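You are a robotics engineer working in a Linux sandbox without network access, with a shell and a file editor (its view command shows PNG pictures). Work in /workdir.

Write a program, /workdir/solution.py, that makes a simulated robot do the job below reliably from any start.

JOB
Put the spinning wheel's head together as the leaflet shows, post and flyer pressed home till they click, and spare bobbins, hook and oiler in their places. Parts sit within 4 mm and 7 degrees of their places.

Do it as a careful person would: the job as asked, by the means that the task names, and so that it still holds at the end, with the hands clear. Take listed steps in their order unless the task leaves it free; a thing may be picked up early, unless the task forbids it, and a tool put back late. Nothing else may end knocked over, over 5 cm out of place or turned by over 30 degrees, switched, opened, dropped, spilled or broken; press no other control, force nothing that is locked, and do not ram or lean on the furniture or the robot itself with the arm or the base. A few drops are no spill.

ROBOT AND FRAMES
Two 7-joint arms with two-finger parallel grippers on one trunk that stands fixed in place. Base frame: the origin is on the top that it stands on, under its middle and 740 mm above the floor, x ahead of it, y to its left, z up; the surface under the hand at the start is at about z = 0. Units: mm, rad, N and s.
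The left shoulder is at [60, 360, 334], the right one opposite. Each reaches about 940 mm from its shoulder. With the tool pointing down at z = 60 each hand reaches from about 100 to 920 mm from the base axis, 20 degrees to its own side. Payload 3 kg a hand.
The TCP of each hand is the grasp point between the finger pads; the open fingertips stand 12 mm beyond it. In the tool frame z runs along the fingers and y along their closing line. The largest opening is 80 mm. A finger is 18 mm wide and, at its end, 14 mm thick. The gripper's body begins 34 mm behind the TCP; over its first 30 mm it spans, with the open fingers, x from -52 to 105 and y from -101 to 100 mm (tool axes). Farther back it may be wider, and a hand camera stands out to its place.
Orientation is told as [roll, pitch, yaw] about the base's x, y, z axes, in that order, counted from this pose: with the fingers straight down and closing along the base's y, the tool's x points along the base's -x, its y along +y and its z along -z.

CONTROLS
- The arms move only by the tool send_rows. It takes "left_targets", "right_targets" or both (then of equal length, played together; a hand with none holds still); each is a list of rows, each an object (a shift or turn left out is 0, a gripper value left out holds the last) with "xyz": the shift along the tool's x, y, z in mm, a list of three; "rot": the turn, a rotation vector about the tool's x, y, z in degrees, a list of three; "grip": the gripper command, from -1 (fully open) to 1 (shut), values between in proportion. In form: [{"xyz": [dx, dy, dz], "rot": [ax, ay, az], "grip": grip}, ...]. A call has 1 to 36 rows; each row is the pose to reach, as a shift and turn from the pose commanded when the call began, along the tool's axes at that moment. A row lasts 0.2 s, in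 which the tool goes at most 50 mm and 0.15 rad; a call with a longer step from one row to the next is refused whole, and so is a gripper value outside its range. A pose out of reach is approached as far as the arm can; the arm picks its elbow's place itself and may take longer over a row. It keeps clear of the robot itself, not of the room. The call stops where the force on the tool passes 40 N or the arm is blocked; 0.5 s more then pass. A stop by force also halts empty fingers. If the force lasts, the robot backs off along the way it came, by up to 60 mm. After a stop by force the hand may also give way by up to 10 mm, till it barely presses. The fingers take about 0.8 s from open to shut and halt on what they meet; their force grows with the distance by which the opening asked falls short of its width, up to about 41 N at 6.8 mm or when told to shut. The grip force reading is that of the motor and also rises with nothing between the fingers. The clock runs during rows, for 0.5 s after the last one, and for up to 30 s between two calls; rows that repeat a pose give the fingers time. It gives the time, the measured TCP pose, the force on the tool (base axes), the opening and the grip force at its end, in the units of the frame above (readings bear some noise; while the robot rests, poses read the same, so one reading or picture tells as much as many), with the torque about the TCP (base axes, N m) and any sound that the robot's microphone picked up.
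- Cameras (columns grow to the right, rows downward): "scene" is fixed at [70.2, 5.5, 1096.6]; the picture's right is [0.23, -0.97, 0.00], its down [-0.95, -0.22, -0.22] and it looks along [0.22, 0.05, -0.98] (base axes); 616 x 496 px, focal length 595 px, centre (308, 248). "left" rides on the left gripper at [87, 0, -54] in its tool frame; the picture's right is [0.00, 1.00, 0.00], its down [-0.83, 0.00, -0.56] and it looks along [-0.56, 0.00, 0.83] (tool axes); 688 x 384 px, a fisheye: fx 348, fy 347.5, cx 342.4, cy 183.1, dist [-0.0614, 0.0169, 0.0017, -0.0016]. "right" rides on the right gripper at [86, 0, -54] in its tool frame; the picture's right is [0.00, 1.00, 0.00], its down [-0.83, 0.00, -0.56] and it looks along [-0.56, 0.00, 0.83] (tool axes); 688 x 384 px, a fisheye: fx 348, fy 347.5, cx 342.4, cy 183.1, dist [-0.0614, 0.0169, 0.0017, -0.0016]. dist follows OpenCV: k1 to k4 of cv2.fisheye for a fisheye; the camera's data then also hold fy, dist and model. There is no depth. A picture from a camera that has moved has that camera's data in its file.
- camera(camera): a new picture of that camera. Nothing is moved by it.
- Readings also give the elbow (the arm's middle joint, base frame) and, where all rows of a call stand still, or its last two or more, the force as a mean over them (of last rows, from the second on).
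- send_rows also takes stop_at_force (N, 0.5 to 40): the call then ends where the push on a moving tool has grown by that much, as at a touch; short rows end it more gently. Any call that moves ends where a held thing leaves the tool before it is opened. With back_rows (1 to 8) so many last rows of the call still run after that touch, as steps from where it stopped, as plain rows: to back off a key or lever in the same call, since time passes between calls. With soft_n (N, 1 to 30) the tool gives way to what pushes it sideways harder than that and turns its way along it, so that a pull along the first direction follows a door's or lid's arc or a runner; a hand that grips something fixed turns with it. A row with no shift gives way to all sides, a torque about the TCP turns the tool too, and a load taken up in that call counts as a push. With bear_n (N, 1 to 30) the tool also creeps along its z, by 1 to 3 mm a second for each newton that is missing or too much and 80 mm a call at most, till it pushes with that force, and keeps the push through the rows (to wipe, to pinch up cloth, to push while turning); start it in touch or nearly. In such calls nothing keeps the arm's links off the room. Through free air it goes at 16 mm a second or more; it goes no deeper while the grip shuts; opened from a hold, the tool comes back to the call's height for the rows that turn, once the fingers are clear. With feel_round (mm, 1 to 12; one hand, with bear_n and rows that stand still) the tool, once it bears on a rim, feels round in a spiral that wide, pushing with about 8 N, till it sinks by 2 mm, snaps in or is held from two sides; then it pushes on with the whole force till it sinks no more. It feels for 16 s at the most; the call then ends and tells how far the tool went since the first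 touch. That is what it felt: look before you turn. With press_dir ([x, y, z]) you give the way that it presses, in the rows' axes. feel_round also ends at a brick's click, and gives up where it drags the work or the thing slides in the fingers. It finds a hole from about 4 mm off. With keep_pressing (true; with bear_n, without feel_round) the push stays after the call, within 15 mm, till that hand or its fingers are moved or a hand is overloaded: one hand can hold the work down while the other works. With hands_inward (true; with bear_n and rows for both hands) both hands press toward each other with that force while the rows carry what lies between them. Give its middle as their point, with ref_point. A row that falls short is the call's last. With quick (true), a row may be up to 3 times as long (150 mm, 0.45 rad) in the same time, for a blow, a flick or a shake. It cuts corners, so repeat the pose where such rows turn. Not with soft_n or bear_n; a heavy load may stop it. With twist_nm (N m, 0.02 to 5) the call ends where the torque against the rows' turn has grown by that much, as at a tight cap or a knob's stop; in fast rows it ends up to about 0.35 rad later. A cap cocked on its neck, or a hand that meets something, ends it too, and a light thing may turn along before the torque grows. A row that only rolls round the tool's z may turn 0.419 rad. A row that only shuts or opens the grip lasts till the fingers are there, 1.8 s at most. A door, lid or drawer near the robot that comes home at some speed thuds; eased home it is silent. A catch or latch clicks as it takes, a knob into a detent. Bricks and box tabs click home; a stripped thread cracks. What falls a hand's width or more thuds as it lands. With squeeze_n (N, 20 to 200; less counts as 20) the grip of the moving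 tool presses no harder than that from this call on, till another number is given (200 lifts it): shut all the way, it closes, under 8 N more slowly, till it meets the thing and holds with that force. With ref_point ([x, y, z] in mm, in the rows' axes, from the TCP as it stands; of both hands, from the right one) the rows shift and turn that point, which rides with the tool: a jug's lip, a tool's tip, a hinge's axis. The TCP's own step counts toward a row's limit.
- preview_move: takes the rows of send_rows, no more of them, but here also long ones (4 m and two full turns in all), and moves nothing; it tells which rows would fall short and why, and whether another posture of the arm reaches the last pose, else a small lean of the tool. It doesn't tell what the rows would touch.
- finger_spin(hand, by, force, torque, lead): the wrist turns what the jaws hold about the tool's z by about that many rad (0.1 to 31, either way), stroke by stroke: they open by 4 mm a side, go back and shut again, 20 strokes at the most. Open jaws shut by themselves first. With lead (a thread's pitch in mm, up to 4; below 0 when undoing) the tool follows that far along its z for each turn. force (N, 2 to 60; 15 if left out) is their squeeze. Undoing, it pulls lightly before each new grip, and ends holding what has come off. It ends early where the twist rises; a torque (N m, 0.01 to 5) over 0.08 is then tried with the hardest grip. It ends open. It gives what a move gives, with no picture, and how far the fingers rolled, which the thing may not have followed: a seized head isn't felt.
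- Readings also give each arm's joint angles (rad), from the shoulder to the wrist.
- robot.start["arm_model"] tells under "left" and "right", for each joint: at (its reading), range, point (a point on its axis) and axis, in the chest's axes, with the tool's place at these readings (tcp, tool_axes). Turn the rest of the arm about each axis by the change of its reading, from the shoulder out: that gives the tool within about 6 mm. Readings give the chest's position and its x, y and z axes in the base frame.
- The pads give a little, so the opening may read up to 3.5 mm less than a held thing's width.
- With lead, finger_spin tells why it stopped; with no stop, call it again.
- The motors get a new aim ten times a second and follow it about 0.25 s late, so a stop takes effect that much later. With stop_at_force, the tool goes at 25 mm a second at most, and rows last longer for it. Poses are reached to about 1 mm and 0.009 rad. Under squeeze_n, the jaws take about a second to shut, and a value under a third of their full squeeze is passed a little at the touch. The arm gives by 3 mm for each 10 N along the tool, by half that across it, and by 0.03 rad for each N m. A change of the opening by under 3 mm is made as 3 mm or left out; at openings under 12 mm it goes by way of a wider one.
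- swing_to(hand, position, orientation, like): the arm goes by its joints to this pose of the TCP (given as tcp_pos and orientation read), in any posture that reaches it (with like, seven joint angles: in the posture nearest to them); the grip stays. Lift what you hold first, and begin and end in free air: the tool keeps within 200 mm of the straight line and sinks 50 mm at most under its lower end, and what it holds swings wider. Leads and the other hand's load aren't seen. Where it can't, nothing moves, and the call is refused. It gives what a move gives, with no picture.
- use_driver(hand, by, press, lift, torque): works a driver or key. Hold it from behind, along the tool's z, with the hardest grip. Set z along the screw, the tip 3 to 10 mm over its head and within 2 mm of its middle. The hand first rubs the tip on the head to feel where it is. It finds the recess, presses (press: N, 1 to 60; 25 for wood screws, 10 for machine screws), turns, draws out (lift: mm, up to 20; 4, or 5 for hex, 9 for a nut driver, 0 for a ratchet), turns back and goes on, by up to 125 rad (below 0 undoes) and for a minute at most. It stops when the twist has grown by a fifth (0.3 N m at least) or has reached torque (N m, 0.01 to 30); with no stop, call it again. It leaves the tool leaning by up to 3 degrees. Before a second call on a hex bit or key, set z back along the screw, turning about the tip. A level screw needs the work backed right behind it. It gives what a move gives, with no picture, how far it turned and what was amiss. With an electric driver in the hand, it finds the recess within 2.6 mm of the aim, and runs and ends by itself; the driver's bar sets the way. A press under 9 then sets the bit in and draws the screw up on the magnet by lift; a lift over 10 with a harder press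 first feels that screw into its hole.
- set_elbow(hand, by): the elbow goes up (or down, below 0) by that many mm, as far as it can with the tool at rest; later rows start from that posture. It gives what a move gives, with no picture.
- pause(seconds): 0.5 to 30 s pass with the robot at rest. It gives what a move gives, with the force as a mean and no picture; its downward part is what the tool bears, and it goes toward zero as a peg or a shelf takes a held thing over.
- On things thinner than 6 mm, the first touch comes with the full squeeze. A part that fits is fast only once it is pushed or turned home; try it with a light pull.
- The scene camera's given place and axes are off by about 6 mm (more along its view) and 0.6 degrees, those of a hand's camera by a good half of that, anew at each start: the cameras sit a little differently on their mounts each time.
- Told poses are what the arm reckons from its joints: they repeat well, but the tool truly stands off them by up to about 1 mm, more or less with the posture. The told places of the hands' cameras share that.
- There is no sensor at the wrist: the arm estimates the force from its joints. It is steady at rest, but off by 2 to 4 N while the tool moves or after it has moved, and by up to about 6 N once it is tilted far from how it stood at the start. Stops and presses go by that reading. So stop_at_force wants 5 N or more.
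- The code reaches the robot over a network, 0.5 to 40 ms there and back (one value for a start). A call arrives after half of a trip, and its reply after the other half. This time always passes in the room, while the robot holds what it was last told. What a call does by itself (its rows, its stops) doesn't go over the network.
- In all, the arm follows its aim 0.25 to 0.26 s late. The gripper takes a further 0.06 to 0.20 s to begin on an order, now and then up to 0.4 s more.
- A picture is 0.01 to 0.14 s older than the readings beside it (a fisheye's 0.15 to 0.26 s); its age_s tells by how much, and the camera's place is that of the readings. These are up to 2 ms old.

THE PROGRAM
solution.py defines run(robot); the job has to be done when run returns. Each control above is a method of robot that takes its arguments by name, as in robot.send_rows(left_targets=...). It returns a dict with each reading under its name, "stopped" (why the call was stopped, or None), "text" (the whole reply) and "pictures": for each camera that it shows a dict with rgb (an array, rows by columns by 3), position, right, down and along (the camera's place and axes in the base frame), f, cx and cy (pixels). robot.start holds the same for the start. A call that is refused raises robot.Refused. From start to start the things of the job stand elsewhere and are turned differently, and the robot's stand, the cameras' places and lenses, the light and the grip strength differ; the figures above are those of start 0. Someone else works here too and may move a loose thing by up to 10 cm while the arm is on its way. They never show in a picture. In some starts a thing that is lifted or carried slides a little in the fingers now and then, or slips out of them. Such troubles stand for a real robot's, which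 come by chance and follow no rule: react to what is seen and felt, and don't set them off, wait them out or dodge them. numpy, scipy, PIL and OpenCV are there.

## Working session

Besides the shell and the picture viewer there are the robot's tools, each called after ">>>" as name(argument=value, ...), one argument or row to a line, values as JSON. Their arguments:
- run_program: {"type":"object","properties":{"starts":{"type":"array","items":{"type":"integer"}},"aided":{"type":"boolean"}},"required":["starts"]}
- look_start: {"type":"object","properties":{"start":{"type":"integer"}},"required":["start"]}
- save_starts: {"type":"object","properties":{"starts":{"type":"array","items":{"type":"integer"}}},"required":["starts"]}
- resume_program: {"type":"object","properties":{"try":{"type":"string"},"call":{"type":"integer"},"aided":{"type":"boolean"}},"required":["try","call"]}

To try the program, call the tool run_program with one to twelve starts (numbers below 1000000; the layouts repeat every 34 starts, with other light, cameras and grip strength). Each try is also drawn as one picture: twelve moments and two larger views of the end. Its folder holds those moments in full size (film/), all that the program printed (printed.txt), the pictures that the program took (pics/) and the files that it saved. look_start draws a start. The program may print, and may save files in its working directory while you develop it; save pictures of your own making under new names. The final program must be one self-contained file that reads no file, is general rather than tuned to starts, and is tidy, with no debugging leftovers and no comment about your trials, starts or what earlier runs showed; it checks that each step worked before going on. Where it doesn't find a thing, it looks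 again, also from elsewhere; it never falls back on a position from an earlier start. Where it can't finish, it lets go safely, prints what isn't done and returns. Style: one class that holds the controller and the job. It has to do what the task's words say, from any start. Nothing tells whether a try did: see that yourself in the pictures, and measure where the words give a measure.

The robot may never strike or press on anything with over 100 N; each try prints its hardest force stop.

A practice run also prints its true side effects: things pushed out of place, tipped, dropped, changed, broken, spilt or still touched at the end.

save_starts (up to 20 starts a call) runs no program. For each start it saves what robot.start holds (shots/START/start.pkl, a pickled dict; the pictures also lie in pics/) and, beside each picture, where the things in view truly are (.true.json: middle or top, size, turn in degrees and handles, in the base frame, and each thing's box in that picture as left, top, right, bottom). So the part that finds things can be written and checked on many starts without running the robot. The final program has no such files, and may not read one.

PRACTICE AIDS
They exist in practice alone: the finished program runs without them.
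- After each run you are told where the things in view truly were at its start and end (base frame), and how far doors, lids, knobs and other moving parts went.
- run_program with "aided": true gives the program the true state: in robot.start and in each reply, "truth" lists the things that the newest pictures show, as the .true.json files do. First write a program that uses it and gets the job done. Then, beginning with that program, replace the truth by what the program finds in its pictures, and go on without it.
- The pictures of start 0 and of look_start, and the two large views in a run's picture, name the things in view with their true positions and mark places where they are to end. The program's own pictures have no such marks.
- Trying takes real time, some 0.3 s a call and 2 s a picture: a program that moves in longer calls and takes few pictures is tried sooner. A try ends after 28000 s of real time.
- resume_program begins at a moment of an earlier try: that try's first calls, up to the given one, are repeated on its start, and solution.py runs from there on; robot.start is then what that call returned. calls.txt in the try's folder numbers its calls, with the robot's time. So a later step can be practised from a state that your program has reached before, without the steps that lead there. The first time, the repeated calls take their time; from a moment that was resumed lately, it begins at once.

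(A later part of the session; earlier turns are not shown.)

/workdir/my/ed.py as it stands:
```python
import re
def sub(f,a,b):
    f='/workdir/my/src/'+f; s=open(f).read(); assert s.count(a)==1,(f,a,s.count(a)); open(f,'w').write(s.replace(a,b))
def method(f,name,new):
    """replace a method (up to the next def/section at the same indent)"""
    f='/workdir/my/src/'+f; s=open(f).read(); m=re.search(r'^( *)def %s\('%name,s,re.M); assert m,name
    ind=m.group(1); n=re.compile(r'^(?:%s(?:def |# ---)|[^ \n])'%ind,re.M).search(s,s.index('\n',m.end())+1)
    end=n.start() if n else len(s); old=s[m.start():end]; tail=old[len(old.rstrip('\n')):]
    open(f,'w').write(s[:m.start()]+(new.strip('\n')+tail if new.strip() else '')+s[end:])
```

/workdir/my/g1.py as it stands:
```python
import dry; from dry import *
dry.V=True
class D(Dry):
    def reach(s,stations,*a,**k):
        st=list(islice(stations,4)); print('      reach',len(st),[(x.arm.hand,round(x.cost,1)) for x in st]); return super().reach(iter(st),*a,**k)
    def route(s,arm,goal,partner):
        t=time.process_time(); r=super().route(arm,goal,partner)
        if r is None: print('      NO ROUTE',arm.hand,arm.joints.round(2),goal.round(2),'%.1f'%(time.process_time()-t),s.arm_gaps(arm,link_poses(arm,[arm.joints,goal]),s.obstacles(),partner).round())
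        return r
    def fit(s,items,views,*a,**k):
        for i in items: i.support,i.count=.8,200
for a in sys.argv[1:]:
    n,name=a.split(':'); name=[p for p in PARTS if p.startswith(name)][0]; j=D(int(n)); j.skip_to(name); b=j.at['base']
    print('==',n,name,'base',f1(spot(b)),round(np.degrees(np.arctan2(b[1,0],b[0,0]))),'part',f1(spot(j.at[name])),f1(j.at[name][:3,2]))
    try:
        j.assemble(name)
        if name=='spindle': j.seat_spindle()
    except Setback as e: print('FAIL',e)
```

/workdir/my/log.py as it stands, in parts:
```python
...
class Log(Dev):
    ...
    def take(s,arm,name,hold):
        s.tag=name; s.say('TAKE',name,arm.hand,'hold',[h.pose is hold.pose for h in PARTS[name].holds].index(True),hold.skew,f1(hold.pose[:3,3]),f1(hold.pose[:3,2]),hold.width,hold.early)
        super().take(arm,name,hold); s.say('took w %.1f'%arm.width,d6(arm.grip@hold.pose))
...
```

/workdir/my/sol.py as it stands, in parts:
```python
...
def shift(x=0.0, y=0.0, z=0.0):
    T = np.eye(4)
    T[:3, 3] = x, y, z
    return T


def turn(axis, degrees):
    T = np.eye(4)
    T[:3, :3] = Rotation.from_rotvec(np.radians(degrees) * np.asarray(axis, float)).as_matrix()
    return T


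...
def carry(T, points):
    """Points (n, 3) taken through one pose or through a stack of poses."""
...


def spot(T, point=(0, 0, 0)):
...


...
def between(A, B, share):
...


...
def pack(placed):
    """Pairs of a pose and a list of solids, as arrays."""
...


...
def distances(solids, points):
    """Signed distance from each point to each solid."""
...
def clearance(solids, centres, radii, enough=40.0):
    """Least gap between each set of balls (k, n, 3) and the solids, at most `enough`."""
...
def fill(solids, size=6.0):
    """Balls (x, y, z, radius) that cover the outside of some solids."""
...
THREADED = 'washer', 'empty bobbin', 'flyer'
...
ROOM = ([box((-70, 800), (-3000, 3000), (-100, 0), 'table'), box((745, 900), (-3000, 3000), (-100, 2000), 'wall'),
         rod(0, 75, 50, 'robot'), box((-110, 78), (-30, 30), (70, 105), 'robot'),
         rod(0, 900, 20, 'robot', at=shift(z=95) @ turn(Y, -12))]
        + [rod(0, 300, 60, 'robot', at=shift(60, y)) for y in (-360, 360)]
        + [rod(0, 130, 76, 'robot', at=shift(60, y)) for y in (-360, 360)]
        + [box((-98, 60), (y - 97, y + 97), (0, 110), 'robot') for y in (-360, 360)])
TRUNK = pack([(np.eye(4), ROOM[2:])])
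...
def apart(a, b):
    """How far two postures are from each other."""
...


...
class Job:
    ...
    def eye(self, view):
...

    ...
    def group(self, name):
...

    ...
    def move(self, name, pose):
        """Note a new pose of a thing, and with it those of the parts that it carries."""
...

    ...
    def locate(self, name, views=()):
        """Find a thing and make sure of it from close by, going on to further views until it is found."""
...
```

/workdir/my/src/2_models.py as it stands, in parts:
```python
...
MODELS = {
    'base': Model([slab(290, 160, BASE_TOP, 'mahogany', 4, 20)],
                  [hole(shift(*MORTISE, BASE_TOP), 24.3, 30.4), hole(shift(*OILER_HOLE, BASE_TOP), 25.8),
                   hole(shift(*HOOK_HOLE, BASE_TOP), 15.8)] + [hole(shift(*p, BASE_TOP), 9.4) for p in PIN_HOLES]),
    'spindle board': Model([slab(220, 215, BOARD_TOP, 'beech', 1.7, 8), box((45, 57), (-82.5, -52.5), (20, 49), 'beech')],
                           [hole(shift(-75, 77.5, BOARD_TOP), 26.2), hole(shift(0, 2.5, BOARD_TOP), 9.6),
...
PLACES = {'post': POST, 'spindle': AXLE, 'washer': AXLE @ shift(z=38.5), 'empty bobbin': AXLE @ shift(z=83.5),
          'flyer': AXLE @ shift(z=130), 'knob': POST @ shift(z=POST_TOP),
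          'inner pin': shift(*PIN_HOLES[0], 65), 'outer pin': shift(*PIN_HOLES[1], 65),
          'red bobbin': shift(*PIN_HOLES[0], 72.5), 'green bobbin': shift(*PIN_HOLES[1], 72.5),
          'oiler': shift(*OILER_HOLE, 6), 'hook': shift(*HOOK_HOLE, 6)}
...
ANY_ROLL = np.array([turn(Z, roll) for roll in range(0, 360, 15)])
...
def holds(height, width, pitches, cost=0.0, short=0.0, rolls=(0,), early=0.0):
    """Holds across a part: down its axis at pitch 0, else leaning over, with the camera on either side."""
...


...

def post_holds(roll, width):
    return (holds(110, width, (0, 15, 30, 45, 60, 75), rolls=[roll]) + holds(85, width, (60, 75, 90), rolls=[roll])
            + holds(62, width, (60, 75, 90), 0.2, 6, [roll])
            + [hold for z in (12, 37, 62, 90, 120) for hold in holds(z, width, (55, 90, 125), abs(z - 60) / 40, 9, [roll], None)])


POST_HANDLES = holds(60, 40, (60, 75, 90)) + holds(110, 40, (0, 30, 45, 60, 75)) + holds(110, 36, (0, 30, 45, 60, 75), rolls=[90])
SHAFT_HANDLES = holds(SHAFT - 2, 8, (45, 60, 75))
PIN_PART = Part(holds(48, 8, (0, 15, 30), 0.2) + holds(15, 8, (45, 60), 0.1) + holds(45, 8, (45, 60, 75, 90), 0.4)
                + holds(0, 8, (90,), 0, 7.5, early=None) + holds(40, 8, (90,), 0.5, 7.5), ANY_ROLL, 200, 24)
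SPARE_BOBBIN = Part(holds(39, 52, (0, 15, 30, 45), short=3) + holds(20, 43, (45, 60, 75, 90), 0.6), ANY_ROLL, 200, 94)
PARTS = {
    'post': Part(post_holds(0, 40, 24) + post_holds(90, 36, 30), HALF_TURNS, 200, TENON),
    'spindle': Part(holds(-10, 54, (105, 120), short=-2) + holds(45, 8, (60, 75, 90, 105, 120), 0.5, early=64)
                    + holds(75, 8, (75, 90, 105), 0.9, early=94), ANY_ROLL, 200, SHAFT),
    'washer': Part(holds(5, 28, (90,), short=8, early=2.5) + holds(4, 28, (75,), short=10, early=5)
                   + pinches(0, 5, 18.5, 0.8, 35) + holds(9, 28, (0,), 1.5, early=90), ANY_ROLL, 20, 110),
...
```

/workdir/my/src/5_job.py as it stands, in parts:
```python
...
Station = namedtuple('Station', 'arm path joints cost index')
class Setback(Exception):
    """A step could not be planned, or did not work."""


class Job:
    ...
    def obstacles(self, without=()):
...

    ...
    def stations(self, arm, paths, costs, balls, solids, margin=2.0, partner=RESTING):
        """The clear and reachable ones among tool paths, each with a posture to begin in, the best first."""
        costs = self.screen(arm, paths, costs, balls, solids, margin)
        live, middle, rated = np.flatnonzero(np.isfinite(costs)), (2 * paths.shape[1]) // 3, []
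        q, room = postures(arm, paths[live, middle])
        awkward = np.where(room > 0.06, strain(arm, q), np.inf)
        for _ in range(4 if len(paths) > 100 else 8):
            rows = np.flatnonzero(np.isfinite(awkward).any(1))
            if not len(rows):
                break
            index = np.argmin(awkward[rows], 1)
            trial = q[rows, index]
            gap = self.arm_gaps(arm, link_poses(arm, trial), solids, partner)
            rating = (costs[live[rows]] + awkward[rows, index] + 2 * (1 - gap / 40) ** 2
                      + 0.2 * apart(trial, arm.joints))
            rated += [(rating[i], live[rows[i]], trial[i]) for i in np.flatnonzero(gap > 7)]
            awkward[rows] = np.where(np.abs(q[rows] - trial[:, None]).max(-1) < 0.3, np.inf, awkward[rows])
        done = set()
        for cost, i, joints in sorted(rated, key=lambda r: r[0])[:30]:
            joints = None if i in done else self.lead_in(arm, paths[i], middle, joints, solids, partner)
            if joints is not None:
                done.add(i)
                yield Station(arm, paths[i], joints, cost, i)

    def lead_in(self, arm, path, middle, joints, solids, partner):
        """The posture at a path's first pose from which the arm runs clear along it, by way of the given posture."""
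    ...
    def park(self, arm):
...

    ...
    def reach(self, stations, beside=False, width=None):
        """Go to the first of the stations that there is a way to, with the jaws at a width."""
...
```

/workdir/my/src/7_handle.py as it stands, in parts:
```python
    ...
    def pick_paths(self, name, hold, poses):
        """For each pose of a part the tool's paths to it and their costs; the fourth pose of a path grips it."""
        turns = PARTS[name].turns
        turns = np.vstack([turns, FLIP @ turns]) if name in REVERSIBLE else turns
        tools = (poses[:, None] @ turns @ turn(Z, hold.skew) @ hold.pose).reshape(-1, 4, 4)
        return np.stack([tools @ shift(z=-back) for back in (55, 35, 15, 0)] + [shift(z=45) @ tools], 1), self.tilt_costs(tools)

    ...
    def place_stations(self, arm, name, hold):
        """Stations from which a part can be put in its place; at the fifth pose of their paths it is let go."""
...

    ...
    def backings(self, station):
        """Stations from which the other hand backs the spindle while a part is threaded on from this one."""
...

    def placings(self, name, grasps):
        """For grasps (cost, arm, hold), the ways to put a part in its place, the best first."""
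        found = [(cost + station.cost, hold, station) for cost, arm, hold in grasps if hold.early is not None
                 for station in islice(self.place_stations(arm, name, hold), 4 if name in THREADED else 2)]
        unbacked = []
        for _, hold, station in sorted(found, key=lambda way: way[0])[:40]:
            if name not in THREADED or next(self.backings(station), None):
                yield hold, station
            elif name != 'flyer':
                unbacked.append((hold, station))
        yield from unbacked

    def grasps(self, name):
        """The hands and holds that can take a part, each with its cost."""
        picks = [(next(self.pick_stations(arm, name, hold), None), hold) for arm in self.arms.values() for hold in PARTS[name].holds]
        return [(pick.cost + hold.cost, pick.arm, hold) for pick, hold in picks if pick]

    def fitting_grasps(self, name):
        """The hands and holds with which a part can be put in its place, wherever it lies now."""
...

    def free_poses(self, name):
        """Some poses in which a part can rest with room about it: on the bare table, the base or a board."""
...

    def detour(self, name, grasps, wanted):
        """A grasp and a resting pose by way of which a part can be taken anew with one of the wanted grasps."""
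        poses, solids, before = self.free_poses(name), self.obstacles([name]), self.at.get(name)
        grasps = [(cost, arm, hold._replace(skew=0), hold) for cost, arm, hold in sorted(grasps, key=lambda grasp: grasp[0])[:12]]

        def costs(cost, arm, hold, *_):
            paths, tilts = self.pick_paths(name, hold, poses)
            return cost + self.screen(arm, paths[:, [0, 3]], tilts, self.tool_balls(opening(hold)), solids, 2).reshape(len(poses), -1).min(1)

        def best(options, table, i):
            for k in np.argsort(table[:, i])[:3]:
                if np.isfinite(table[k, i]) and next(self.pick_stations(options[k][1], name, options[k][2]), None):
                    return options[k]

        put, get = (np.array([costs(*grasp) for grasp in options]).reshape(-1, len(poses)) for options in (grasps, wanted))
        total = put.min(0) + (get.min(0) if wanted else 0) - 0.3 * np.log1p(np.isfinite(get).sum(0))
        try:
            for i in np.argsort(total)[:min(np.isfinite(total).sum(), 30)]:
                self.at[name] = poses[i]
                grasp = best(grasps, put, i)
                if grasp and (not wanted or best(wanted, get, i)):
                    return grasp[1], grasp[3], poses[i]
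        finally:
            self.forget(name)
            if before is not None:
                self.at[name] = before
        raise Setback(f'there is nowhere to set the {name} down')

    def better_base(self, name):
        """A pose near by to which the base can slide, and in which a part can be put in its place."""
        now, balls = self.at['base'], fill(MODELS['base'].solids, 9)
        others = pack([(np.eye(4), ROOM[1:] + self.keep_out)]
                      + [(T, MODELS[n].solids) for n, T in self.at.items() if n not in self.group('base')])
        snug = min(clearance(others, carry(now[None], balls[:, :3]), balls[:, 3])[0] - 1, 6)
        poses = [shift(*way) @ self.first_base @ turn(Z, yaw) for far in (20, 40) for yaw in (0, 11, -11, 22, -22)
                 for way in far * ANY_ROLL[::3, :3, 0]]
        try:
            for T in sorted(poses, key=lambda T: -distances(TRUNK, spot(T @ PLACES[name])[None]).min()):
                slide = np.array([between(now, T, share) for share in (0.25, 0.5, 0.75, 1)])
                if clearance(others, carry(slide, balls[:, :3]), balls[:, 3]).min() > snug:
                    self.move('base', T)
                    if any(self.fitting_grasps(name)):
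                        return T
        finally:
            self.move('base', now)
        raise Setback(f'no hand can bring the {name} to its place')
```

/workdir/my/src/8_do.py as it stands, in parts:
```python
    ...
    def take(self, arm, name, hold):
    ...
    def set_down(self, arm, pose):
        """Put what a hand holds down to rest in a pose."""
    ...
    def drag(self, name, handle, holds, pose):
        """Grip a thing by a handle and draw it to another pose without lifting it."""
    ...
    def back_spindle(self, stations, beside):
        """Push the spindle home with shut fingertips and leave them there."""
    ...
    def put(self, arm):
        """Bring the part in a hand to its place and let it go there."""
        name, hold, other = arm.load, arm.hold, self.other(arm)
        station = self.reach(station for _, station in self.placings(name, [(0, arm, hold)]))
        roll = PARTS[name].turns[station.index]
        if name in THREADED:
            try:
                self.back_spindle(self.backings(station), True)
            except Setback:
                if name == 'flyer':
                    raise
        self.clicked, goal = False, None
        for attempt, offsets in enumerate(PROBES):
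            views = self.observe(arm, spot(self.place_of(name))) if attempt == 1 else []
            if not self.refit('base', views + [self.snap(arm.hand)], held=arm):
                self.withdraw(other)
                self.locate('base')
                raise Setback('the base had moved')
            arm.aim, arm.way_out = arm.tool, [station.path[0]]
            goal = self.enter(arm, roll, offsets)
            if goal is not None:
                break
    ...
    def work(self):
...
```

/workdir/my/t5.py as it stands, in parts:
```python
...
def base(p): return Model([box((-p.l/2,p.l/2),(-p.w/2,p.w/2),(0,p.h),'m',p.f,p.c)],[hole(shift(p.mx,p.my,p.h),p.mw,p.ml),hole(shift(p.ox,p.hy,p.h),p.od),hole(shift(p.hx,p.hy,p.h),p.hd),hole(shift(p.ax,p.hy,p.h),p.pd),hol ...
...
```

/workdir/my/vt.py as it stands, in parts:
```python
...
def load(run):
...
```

```bash
cd /workdir/my; export OMP_NUM_THREADS=1 OPENBLAS_NUM_THREADS=1
python3 - <<'P'
from ed import *
method('2_models.py','skewed','''
def skewed(straight, axis, degrees):
    """Holds for which the fingers come turned either way about an axis of the tool."""
    return [hold._replace(askew=hold.pose @ turn(axis, skew), cost=3, early=None) for hold in straight for skew in (degrees, -degrees)]
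''')
method('2_models.py','post_holds','''
def post_holds(roll, width):
    def across(z, pitches):
        return holds(z, width, pitches, abs(z - 60) / 40, 9, [roll], None)

    return (holds(110, width, (0, 15, 30, 45, 60, 75), rolls=[roll]) + holds(85, width, (60, 75, 90), rolls=[roll])
            + holds(62, width, (60, 75, 90), 0.2, 6, [roll]) + [hold for z in (10, 37, 62, 90, 120) for hold in across(z, (55, 90, 125))]
            + skewed(across(20, (90,)) + across(62, (65, 90)) + across(100, (65, 90)), X, 17)
            + skewed(across(8, (105, 120)) + across(120, (60, 75)), Z, 20))
''')
sub('2_models.py',"post_holds(0, 40, 24) + post_holds(90, 36, 30)","post_holds(0, 40) + post_holds(90, 36)")
sub('7_handle.py',"(poses[:, None] @ turns @ turn(Z, hold.skew) @ hold.pose)","(poses[:, None] @ turns @ (hold.pose if hold.askew is None else hold.askew))")
sub('8_do.py',"hold._replace(skew=0)","hold._replace(askew=None)")
sub('7_handle.py',"hold._replace(skew=0)","hold._replace(askew=None)")
sub('7_handle.py','''    def detour(self, name, grasps, wanted):
        """A grasp and a resting pose by way of which a part can be taken anew with one of the wanted grasps."""
        poses, solids, before = self.free_poses(name), self.obstacles([name]), self.at.get(name)
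''','''    def detour(self, name, grasps, wanted, clear_of=None):
        """A grasp and a resting pose by way of which a part can be taken anew with one of the wanted grasps."""
        poses, solids, before = self.free_poses(name), self.obstacles([name]), self.at.get(name)
        if clear_of is not None:
            poses = poses[np.linalg.norm(spot(poses) - clear_of, axis=1) > 200]
''')
method('7_handle.py','better_base','''
    def better_base(self, name, grasps):
        """A pose near by to which the base can slide, and in which a part can be put in its place."""
        now, balls = self.at['base'], fill(MODELS['base'].solids, 9)
        others = pack([(np.eye(4), ROOM[1:] + self.keep_out)]
                      + [(T, MODELS[n].solids) for n, T in self.at.items() if n not in self.group('base')])
        snug = min(clearance(others, carry(now[None], balls[:, :3]), balls[:, 3])[0] - 1, 6)
        poses = [shift(*way) @ self.first_base @ turn(Z, yaw) for far in (20, 40) for yaw in (0, 11, -11, 22, -22)
                 for way in far * ANY_ROLL[::3, :3, 0]]
        try:
            for T in sorted(poses, key=lambda T: -distances(TRUNK, spot(T @ PLACES[name])[None]).min()):
                slide = np.array([between(now, T, share) for share in (0.25, 0.5, 0.75, 1)])
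                if clearance(others, carry(slide, balls[:, :3]), balls[:, 3]).min() > snug:
                    self.move('base', T)
                    if any(self.placings(name, grasps) if grasps else self.fitting_grasps(name)):
                        return T
        finally:
            self.move('base', now)
        raise Setback(f'no hand can bring the {name} to its place')

    def blockers(self, name):
        """The loose parts close to a part, each with the grasps that the part would allow without it."""
        for other in PARTS:
            if other in self.at and other != name and other not in self.group('base'):
                if np.linalg.norm(spot(self.at[other]) - spot(self.at[name])) < 170:
                    pose = self.at.pop(other)
                    grasps = self.grasps(name)
                    self.at[other] = pose
                    yield other, grasps
''')
method('8_do.py','fetch','''
    def move_aside(self, name, grasps, wanted, clear_of=None):
        arm, hold, pose = self.detour(name, grasps, wanted, clear_of)
        self.take(arm, name, hold)
        self.set_down(arm, pose)

    def make_way(self, name, grasps):
        """Change something so that a part can be brought to its place: move a part in the way, the part itself or the base."""
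        def clear_away(other):
            self.move_aside(other, self.grasps(other), list(self.fitting_grasps(other)), spot(self.at[name]))

        def shift_base(grasps):
            self.drag('base', 'post', POST_HANDLES, self.better_base(name, grasps))

        wanted = list(self.fitting_grasps(name))
        if not wanted:
            return shift_base(None)
        blockers = [(other, freed) for other, freed in self.blockers(name) if len(freed) > len(grasps)]
        remedies = [partial(clear_away, other) for other, freed in blockers if any(self.placings(name, freed))]
        remedies += [partial(self.move_aside, name, grasps, wanted)] + [partial(clear_away, other) for other, _ in blockers]
        remedies += [partial(shift_base, grasps)] * ('post' in self.group('base')) + [partial(self.move_aside, name, grasps, [])]
        for remedy in remedies:
            with suppress(NoPlan):
                return remedy()
        raise Setback(f'no hand can take the {name}')

    def fetch(self, name):
        """Get a part into a hand in such a way that it can be put in its place."""
        for _ in range(4):
            if name not in self.at:
                self.locate(name)
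            grasps = self.grasps(name)
            for hold, station in islice(self.placings(name, grasps), 1):
                self.take(station.arm, name, hold)
                return station.arm
            self.make_way(name, grasps)
        raise Setback(f'there is no way to bring the {name} to its place')
''')
sub('5_job.py','''    """A step could not be planned, or did not work."""
''','''    """A step did not work."""


class NoPlan(Setback):
    """A step could not be planned."""
''')
sub('7_handle.py',"raise Setback(f'there is nowhere","raise NoPlan(f'there is nowhere")
sub('7_handle.py',"raise Setback(f'no hand can bring","raise NoPlan(f'no hand can bring")
sub('7_handle.py',"total = put.min(0) + (get.min(0) if wanted else 0)","total = put.min(0, initial=np.inf) + (get.min(0) if wanted else 0)")
P
sed -i "s/,hold.skew,/,hold.askew is not None,/" log.py
./build.sh; (python3 g1.py 13:flyer 22:flyer 32:empty 33:knob > /tmp/a.txt &  python3 g1.py 15:post 13:post 26:post 17:empty 30:flyer 3:flyer > /tmp/b.txt; wait); cat /tmp/a.txt /tmp/b.txt | grep -v 'reach\|fit \|in_place\|enter'
```

```text
== 13 flyer base (256.0 -108.0 0.0) -83 part (353.3 -407.2 38.0) (0.0 -1.0 0.0)
  19 0 DETOUR red bobbin (353.3 -407.2 38.0)
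  37 0 TAKE red bobbin right hold 3 False (1.5 0.0 41.6) (-0.5 0.0 -0.9) 52 0.0
  37 7 took w 51.5 (-0.0 0.0 -0.0 0.0 0.0 0.0)
  37 7 SET_DOWN right (380.0 0.0 42.5)
  37 12 let go red bobbin F (0.0 0.0 0.0) w 51.5 rel (-117.1 91.2 -31.5)
  39 14 TAKE flyer right hold 4 False (-2.9 -0.8 31.5) (1.0 0.3 0.0) 16 0.0
  39 24 took w 15.5 (-0.0 0.0 0.0 0.0 0.0 0.0)
  39 24 PUT right
  39 27 BACK_SPINDLE
  40 39 let go flyer F (0.0 0.0 0.0) w 15.5 rel (-0.0 -0.0 -0.0)
== 22 flyer base (317.0 -149.0 0.0) 91 part (392.6 -456.7 38.0) (-0.0 -1.0 0.0)
  55 0 DETOUR flyer
  56 0 TAKE flyer right hold 34 False (-7.0 38.2 -25.0) (1.0 0.0 0.0) 10.5 None
  56 8 took w 10.0 (-0.0 0.0 -0.0 0.0 0.0 0.0)
  56 8 SET_DOWN right (558.3 204.0 8.5)
  56 16 let go flyer F (0.0 0.0 0.0) w 10.0 rel (119.1 -207.1 296.5)
  57 18 TAKE flyer left hold 0 False (3.0 0.0 31.5) (-1.0 0.0 -0.0) 16 0.0
  58 30 took w 15.5 (-0.2 0.0 -0.0 0.0 0.0 0.0)
  58 30 PUT left
  59 33 BACK_SPINDLE
  59 45 let go flyer F (0.0 0.0 0.0) w 15.5 rel (0.0 0.1 0.1)
== 32 empty bobbin base (257.0 48.0 0.0) -162 part (220.8 -330.7 45.7) (0.5 -0.9 0.0)
  62 0 TAKE empty bobbin left hold 19 False (25.0 0.0 -39.0) (-1.0 -0.0 -0.0) 7.2 35
  63 10 took w 6.7 (-0.0 0.0 -0.0 0.0 0.0 0.0)
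  63 10 PUT left
  64 13 BACK_SPINDLE
  64 18 let go empty bobbin F (0.0 0.0 0.0) w 6.7 rel (-0.0 -0.2 35.0)
== 33 knob base (227.0 53.0 0.0) -35 part (445.0 124.0 11.0) (-1.0 -0.0 0.0)
  73 0 DETOUR oiler (445.0 124.0 11.0)
  90 0 TAKE oiler left hold 0 False (0.0 0.0 50.0) (0.0 0.0 -1.0) 24 0.0
  90 9 took w 23.5 (-0.0 0.0 0.0 0.0 0.0 0.0)
  90 9 SET_DOWN left (560.0 -180.0 0.0)
  90 13 let go oiler F (0.0 0.0 0.0) w 23.5 rel (521.1 -44.8 -7.5)
  91 15 TAKE knob right hold 9 False (3.9 0.0 14.0) (-1.0 0.0 -0.3) 22 0.0
  92 28 took w 21.5 (-0.2 0.0 -0.1 0.0 0.0 0.0)
  92 28 PUT right
  92 37 let go knob F (0.0 0.0 0.0) w 21.5 rel (0.0 -0.1 -3.0)
== 15 post base (296.0 109.0 0.0) -178 part (225.0 302.4 18.0) (-0.6 -0.8 0.0)
   6 0 DETOUR post
  21 0 TAKE post left hold 77 True (7.8 0.0 3.5) (-0.9 0.0 0.5) 40 None
  21 10 took w 39.5 (-0.0 0.0 0.0 0.0 0.0 0.0)
  21 10 SET_DOWN left (536.2 657.7 18.0)
  21 15 let go post F (0.0 0.0 0.0) w 39.5 rel (-198.9 -499.8 -13.6)
  25 17 TAKE post left hold 17 False (5.2 0.0 65.0) (-0.9 0.0 -0.5) 40 0.0
  25 25 took w 39.5 (-0.0 0.0 0.0 0.0 0.0 0.0)
  25 25 PUT left
  25 35 let go post F (0.0 0.0 0.0) w 39.5 rel (0.1 -0.0 -3.1)
== 13 post base (256.0 -108.0 0.0) -83 part (393.1 -68.5 18.0) (0.0 1.0 0.0)
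  30 0 DETOUR post
  42 0 TAKE post left hold 53 True (9.0 0.0 20.0) (-1.0 0.0 -0.0) 40 None
  42 9 took w 39.5 (-0.0 0.0 0.0 0.0 0.0 0.0)
  42 9 SET_DOWN left (151.8 -100.8 48.0)
  42 13 let go post F (0.0 0.0 0.0) w 39.5 rel (40.2 -62.6 16.5)
  47 15 TAKE post left hold 5 False (0.0 0.0 110.0) (-0.7 0.0 -0.7) 40 0.0
  47 22 took w 39.5 (0.1 0.0 0.0 0.0 0.0 0.0)
  47 22 PUT left
  47 29 let go post F (0.0 0.0 0.0) w 39.5 rel (-0.1 -0.1 -3.0)
== 26 post base (297.0 338.0 0.0) 176 part (117.3 571.7 18.0) (-0.5 -0.9 0.0)
  51 0 DETOUR post
  56 0 TAKE post left hold 40 False (-7.4 0.0 56.8) (0.8 0.0 0.6) 40 None
  56 7 took w 39.5 (0.0 0.0 -0.0 0.0 0.0 0.0)
  56 7 SET_DOWN left (487.8 128.0 18.0)
  57 12 let go post F (0.0 0.0 0.0) w 39.5 rel (-145.0 236.2 -13.5)
  61 14 TAKE post left hold 6 False (0.0 0.0 110.0) (0.7 0.0 -0.7) 40 0.0
  61 22 took w 39.5 (-0.0 0.0 -0.0 0.0 0.0 0.0)
  61 22 PUT left
  61 30 let go post F (0.0 0.0 0.0) w 39.5 rel (0.2 0.0 -3.0)
== 17 empty bobbin base (307.0 -151.0 0.0) -85 part (202.4 -446.1 45.7) (-0.2 -1.0 0.0)
  80 0 DETOUR red bobbin (202.4 -446.1 45.7)
  94 0 TAKE red bobbin right hold 6 False (-2.1 0.0 41.1) (0.7 0.0 -0.7) 52 0.0
  94 7 took w 51.5 (0.3 0.0 0.1 0.0 0.0 0.0)
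  94 7 SET_DOWN right (560.0 120.0 42.5)
  95 13 let go red bobbin F (0.0 0.0 0.0) w 51.5 rel (-272.7 230.6 -31.8)
  96 15 TAKE empty bobbin right hold 18 False (25.0 0.0 39.0) (-1.0 -0.0 -0.0) 7.2 0.0
  96 25 took w 6.7 (-0.0 0.0 -0.0 0.0 0.0 0.0)
  96 25 PUT right
  97 27 BACK_SPINDLE
  97 39 let go empty bobbin F (0.0 0.0 0.0) w 6.7 rel (-0.0 -0.2 -0.0)
== 30 flyer base (250.0 -137.0 0.0) 24 part (336.7 -390.6 38.0) (0.1 -1.0 0.0)
  99 0 TAKE flyer right hold 18 False (3.8 0.0 31.8) (-1.0 0.0 0.3) 16 0.0
  99 9 took w 15.5 (0.0 0.0 0.0 0.0 0.0 0.0)
  99 9 PUT right
FAIL there is no clear way there
== 3 flyer base (333.0 -14.0 0.0) -94 part (365.8 -299.2 38.0) (-0.2 -1.0 0.0)
 100 0 TAKE flyer left hold 12 False (3.9 0.0 32.3) (-1.0 0.0 0.2) 16 0.0
 101 10 took w 15.5 (0.2 0.0 -0.1 0.0 0.0 0.0)
 101 10 PUT left
 101 14 BACK_SPINDLE
      NO ROUTE right [ 0.   -0.5  -1.2   2.05 -0.5   1.4  -0.8 ] [ 1.72  0.43 -0.26  2.2  -1.32  1.29 -2.15] 7.2 [40. 40.]
      NO ROUTE right [ 0.   -0.5  -1.2   2.05 -0.5   1.4  -0.8 ] [ 1.71  0.43 -0.25  2.2  -1.32  1.29  0.99] 7.2 [40. 40.]
FAIL there is no clear way there
```

```bash
cd /workdir/my; export OMP_NUM_THREADS=1 OPENBLAS_NUM_THREADS=1
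python3 - <<'P'
from ed import *
sub('5_job.py','''        done = set()
        for cost, i, joints in sorted(rated, key=lambda r: r[0])[:30]:
            joints = None if i in done else self.lead_in(arm, paths[i], middle, joints, solids, partner)
            if joints is not None:
                done.add(i)
                yield Station(arm, paths[i], joints, cost, i)
''','''        done = []
        for cost, i, trial in sorted(rated, key=lambda r: r[0])[:30]:
            if all(i != k or (len(paths) < 8 and apart(trial, q) > 0.35) for k, q in done):
                joints = self.lead_in(arm, paths[i], middle, trial, solids, partner)
                if joints is not None:
                    done.append((i, trial))
                    yield Station(arm, paths[i], joints, cost, i)
''')
method('7_handle.py','placings','''
    def placings(self, name, grasps):
        """For grasps (cost, arm, hold), the ways to put a part in its place, the best first."""
        def crossing(arm):
            return 3 * max(-self.at['base'][1, 0] * np.sign(arm.shoulder[1]), 0) if name in THREADED else 0

        found = [(cost + station.cost + crossing(arm), hold, station) for cost, arm, hold in grasps if hold.early is not None
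                 for station in islice(self.place_stations(arm, name, hold), 6 if name in THREADED else 3)]
        unbacked = []
        for _, hold, station in sorted(found, key=lambda way: way[0])[:48]:
            if name not in THREADED or next(self.backings(station), None):
                yield hold, station
            elif name != 'flyer':
                unbacked.append((hold, station))
        yield from unbacked
''')
sub('8_do.py','''            except Setback:
                if name == 'flyer':
                    raise
''','''            except Setback:
                if name == 'flyer':
                    self.park(arm)
                    self.back_spindle(self.backings(station), True)
                    self.reach([station], beside=True)
''')
P
./build.sh; (python3 g1.py 30:flyer 13:flyer > /tmp/a.txt &  python3 g1.py  3:flyer 26:flyer > /tmp/b.txt; wait); cat /tmp/a.txt /tmp/b.txt | grep -v 'reach\|fit \|in_place\|enter'
python3 - <<'P'
import pickle
from devjob import *
V=pickle.load(open('/workdir/runs/021_start37/views.pkl','rb'))
v=V[-1]; print(len(V))
for s in v['keep_out']: print(s.stuff,spot(s.pose).round(),s.half.round())
print({k:spot(T).round() for k,T in v['at'].items()})
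print(v['at']['post'].round(2))
P
grep -v '  fit' /workdir/runs/021_start37/printed.txt | head -30
```

```text
== 30 flyer base (250.0 -137.0 0.0) 24 part (336.7 -390.6 38.0) (0.1 -1.0 0.0)
   5 0 TAKE flyer right hold 18 False (3.8 0.0 31.8) (-1.0 0.0 0.3) 16 0.0
   5 9 took w 15.5 (0.0 0.0 0.0 0.0 0.0 0.0)
   5 9 PUT right
   7 15 BACK_SPINDLE
      NO ROUTE left [ 0.   -0.5  -1.2   2.05 -0.5   1.4  -0.8 ] [ 1.08  0.29  0.44  2.25 -1.67  0.69  0.33] 5.5 [40. 14.]
      NO ROUTE left [ 0.   -0.5  -1.2   2.05 -0.5   1.4  -0.8 ] [ 1.07  0.3   0.45  2.25 -1.67  0.69 -2.81] 5.1 [40. 11.]
  20 29 let go flyer F (0.0 0.0 0.0) w 15.5 rel (0.0 -0.1 0.0)
== 13 flyer base (256.0 -108.0 0.0) -83 part (353.3 -407.2 38.0) (0.0 -1.0 0.0)
  21 0 TAKE flyer left hold 18 False (3.8 0.0 31.8) (-1.0 0.0 0.3) 16 0.0
  21 10 took w 15.5 (0.2 0.0 0.1 0.0 0.0 0.0)
  21 10 PUT left
  23 13 BACK_SPINDLE
      NO ROUTE right [ 0.   -0.5  -1.2   2.05 -0.5   1.4  -0.8 ] [ 1.51  0.58  0.06  1.98 -0.69  1.93 -2.14] 4.8 [40. 15.]
      NO ROUTE right [ 0.   -0.5  -1.2   2.05 -0.5   1.4  -0.8 ] [ 1.53  0.58  0.04  1.98 -0.69  1.92  1.  ] 4.4 [40. 15.]
      NO ROUTE right [ 0.   -0.5  -1.2   2.05 -0.5   1.4  -0.8 ] [ 1.68  0.89 -0.29  1.62 -0.37  2.3  -0.7 ] 5.4 [40.  9.]
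  38 19 BACK_SPINDLE
  40 36 let go flyer F (0.0 0.0 0.0) w 15.5 rel (0.1 -0.0 -0.1)
== 3 flyer base (333.0 -14.0 0.0) -94 part (365.8 -299.2 38.0) (-0.2 -1.0 0.0)
   3 0 TAKE flyer right hold 14 False (3.9 -0.7 32.3) (-1.0 0.2 0.2) 16 0.0
   3 9 took w 15.5 (0.0 -0.0 0.0 0.0 0.0 0.0)
   3 9 PUT right
   4 11 BACK_SPINDLE
   5 23 let go flyer F (0.0 0.0 0.0) w 15.5 rel (0.0 -0.2 -0.1)
== 26 flyer base (297.0 338.0 0.0) 176 part (262.6 96.0 38.0) (0.6 -0.8 0.0)
   6 0 BETTER_BASE flyer
   7 0 DRAG base post (337.0 338.0 0.0)
   9 9 TAKE flyer right hold 18 False (3.8 0.0 31.8) (-1.0 0.0 0.3) 16 0.0
   9 18 took w 15.5 (-0.0 0.0 -0.0 0.0 0.0 0.0)
   9 18 PUT right
  10 23 BACK_SPINDLE
  10 36 let go flyer F (0.0 0.0 0.0) w 15.5 rel (0.0 0.1 0.0)
17
paper [594. -54. 127.] [ 15. 221. 150.]
paper [633. -58.  35.] [ 80. 221.  35.]
paper [648. -60.  95.] [ 35. 221.  95.]
paper [ 581. -845.  127.] [ 15. 160. 150.]
paper [ 620. -845.   35.] [ 80. 160.  35.]
paper [ 635. -845.   95.] [ 35. 160.  95.]
other [ 320. -785.   52.] [250. 105.  52.]
{'base': array([333., -14.,  -0.]), 'spindle board': array([331., 295.,  -0.]), 'spindle': array([264., 355.,  47.]), 'hook': array([334., 370.,   6.]), 'inner pin': array([409., 295.,  65.]), 'outer pin': array([409., 220.,  65.]), 'bobbin board': array([ 336., -311.,    0.]), 'washer': array([ 286., -215.,   25.]), 'empty bobbin': array([ 270., -311.,   46.]), 'flyer': array([ 366., -299.,   38.]), 'red bobbin': array([ 326., -380.,   63.]), 'green bobbin': array([ 400., -394.,   63.]), 'post': array([118.,  41.,  18.]), 'knob': array([440., 165.,  18.]), 'oiler': array([539., 392.,   0.])}
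[[ -0.     1.     0.04 118.18]
 [  0.     0.04  -1.    40.6 ]
 [ -1.    -0.    -0.    18.  ]
 [  0.     0.     0.     1.  ]]
   27 #15 v7  find base 8 0.52 (332.6 -11.8 0.0) err(-0.4 2.2 0.0) tilt 0 dyaw 0.5 0.18
   27 #15 v7  find spindle board 8 0.41 (331.6 294.9 -0.0) err(0.6 -0.1 -0.0) tilt 0 dyaw 0.2 0.15 0.13 0.10
   27 #15 v7  find bobbin board 8 0.35 (336.3 -311.5 0.0) err(0.3 -0.5 0.0) tilt 0 dyaw 0.0 0.09 0.08 0.07
   27 #15 v7  find post 8 0.49 (116.8 40.5 18.0) err(0.1 0.1 0.0) tilt 90 0.32 0.27 0.24
   27 #15 v7  find knob 8 0.43 (440.8 165.7 18.0) err(0.8 -0.3 0.0) tilt 0 0.21 0.21 0.21
   27 #15 v7  find oiler 8 0.42 (539.9 391.4 -0.0) err(0.9 -0.6 -0.0) tilt 0 0.12 0.11 0.10
   78 #34 v13  LOCATE post
   78 #34 v13   find post 14 0.45 (117.0 40.3 18.0) err(-0.0 -0.2 0.0) tilt 90 0.29 0.21 0.20
   94 #37 v14   find post 1 0.44 (118.2 40.6 18.0) err(1.2 0.1 -0.0) tilt 90 0.39 0.24 0.19
   94 #37 v14  LOCATE knob
   94 #37 v14   find knob 14 0.38 (440.2 165.1 18.0) err(0.2 -0.9 0.0) tilt 0 0.22 0.15 0.14
  104 #40 v15   find knob 1 0.46 (440.3 164.6 18.0) err(0.3 -1.4 0.0) tilt 0 0.23 0.22 0.20
  104 #40 v15  LOCATE oiler
  104 #40 v15   find oiler 14 0.45 (539.2 392.1 0.0) err(0.2 0.1 0.0) tilt 0 0.12 0.12 0.11
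  111 #43 v16   find oiler 1 0.47 (540.1 393.7 0.0) err(1.1 1.7 0.0) tilt 0 0.08 0.08 0.05
  111 #43 v16  SEE_TO post
Setback with the post: no hand can take the post.
Setback with the post: no hand can take the post.
Setback with the post: no hand can take the post.
Setback with the post: no hand can take the post.
Setback with the post: no hand can take the post.
Setback with the post: no hand can take the post.
Stopped: the post could not be put in its place.
Not done: post, spindle, washer, empty bobbin, flyer, knob, inner pin, outer pin, red bobbin, green bobbin, oiler, hook.
real 218 cpu 53 {'swing_to': (28, 78), 'camera': (17, 30)}
```

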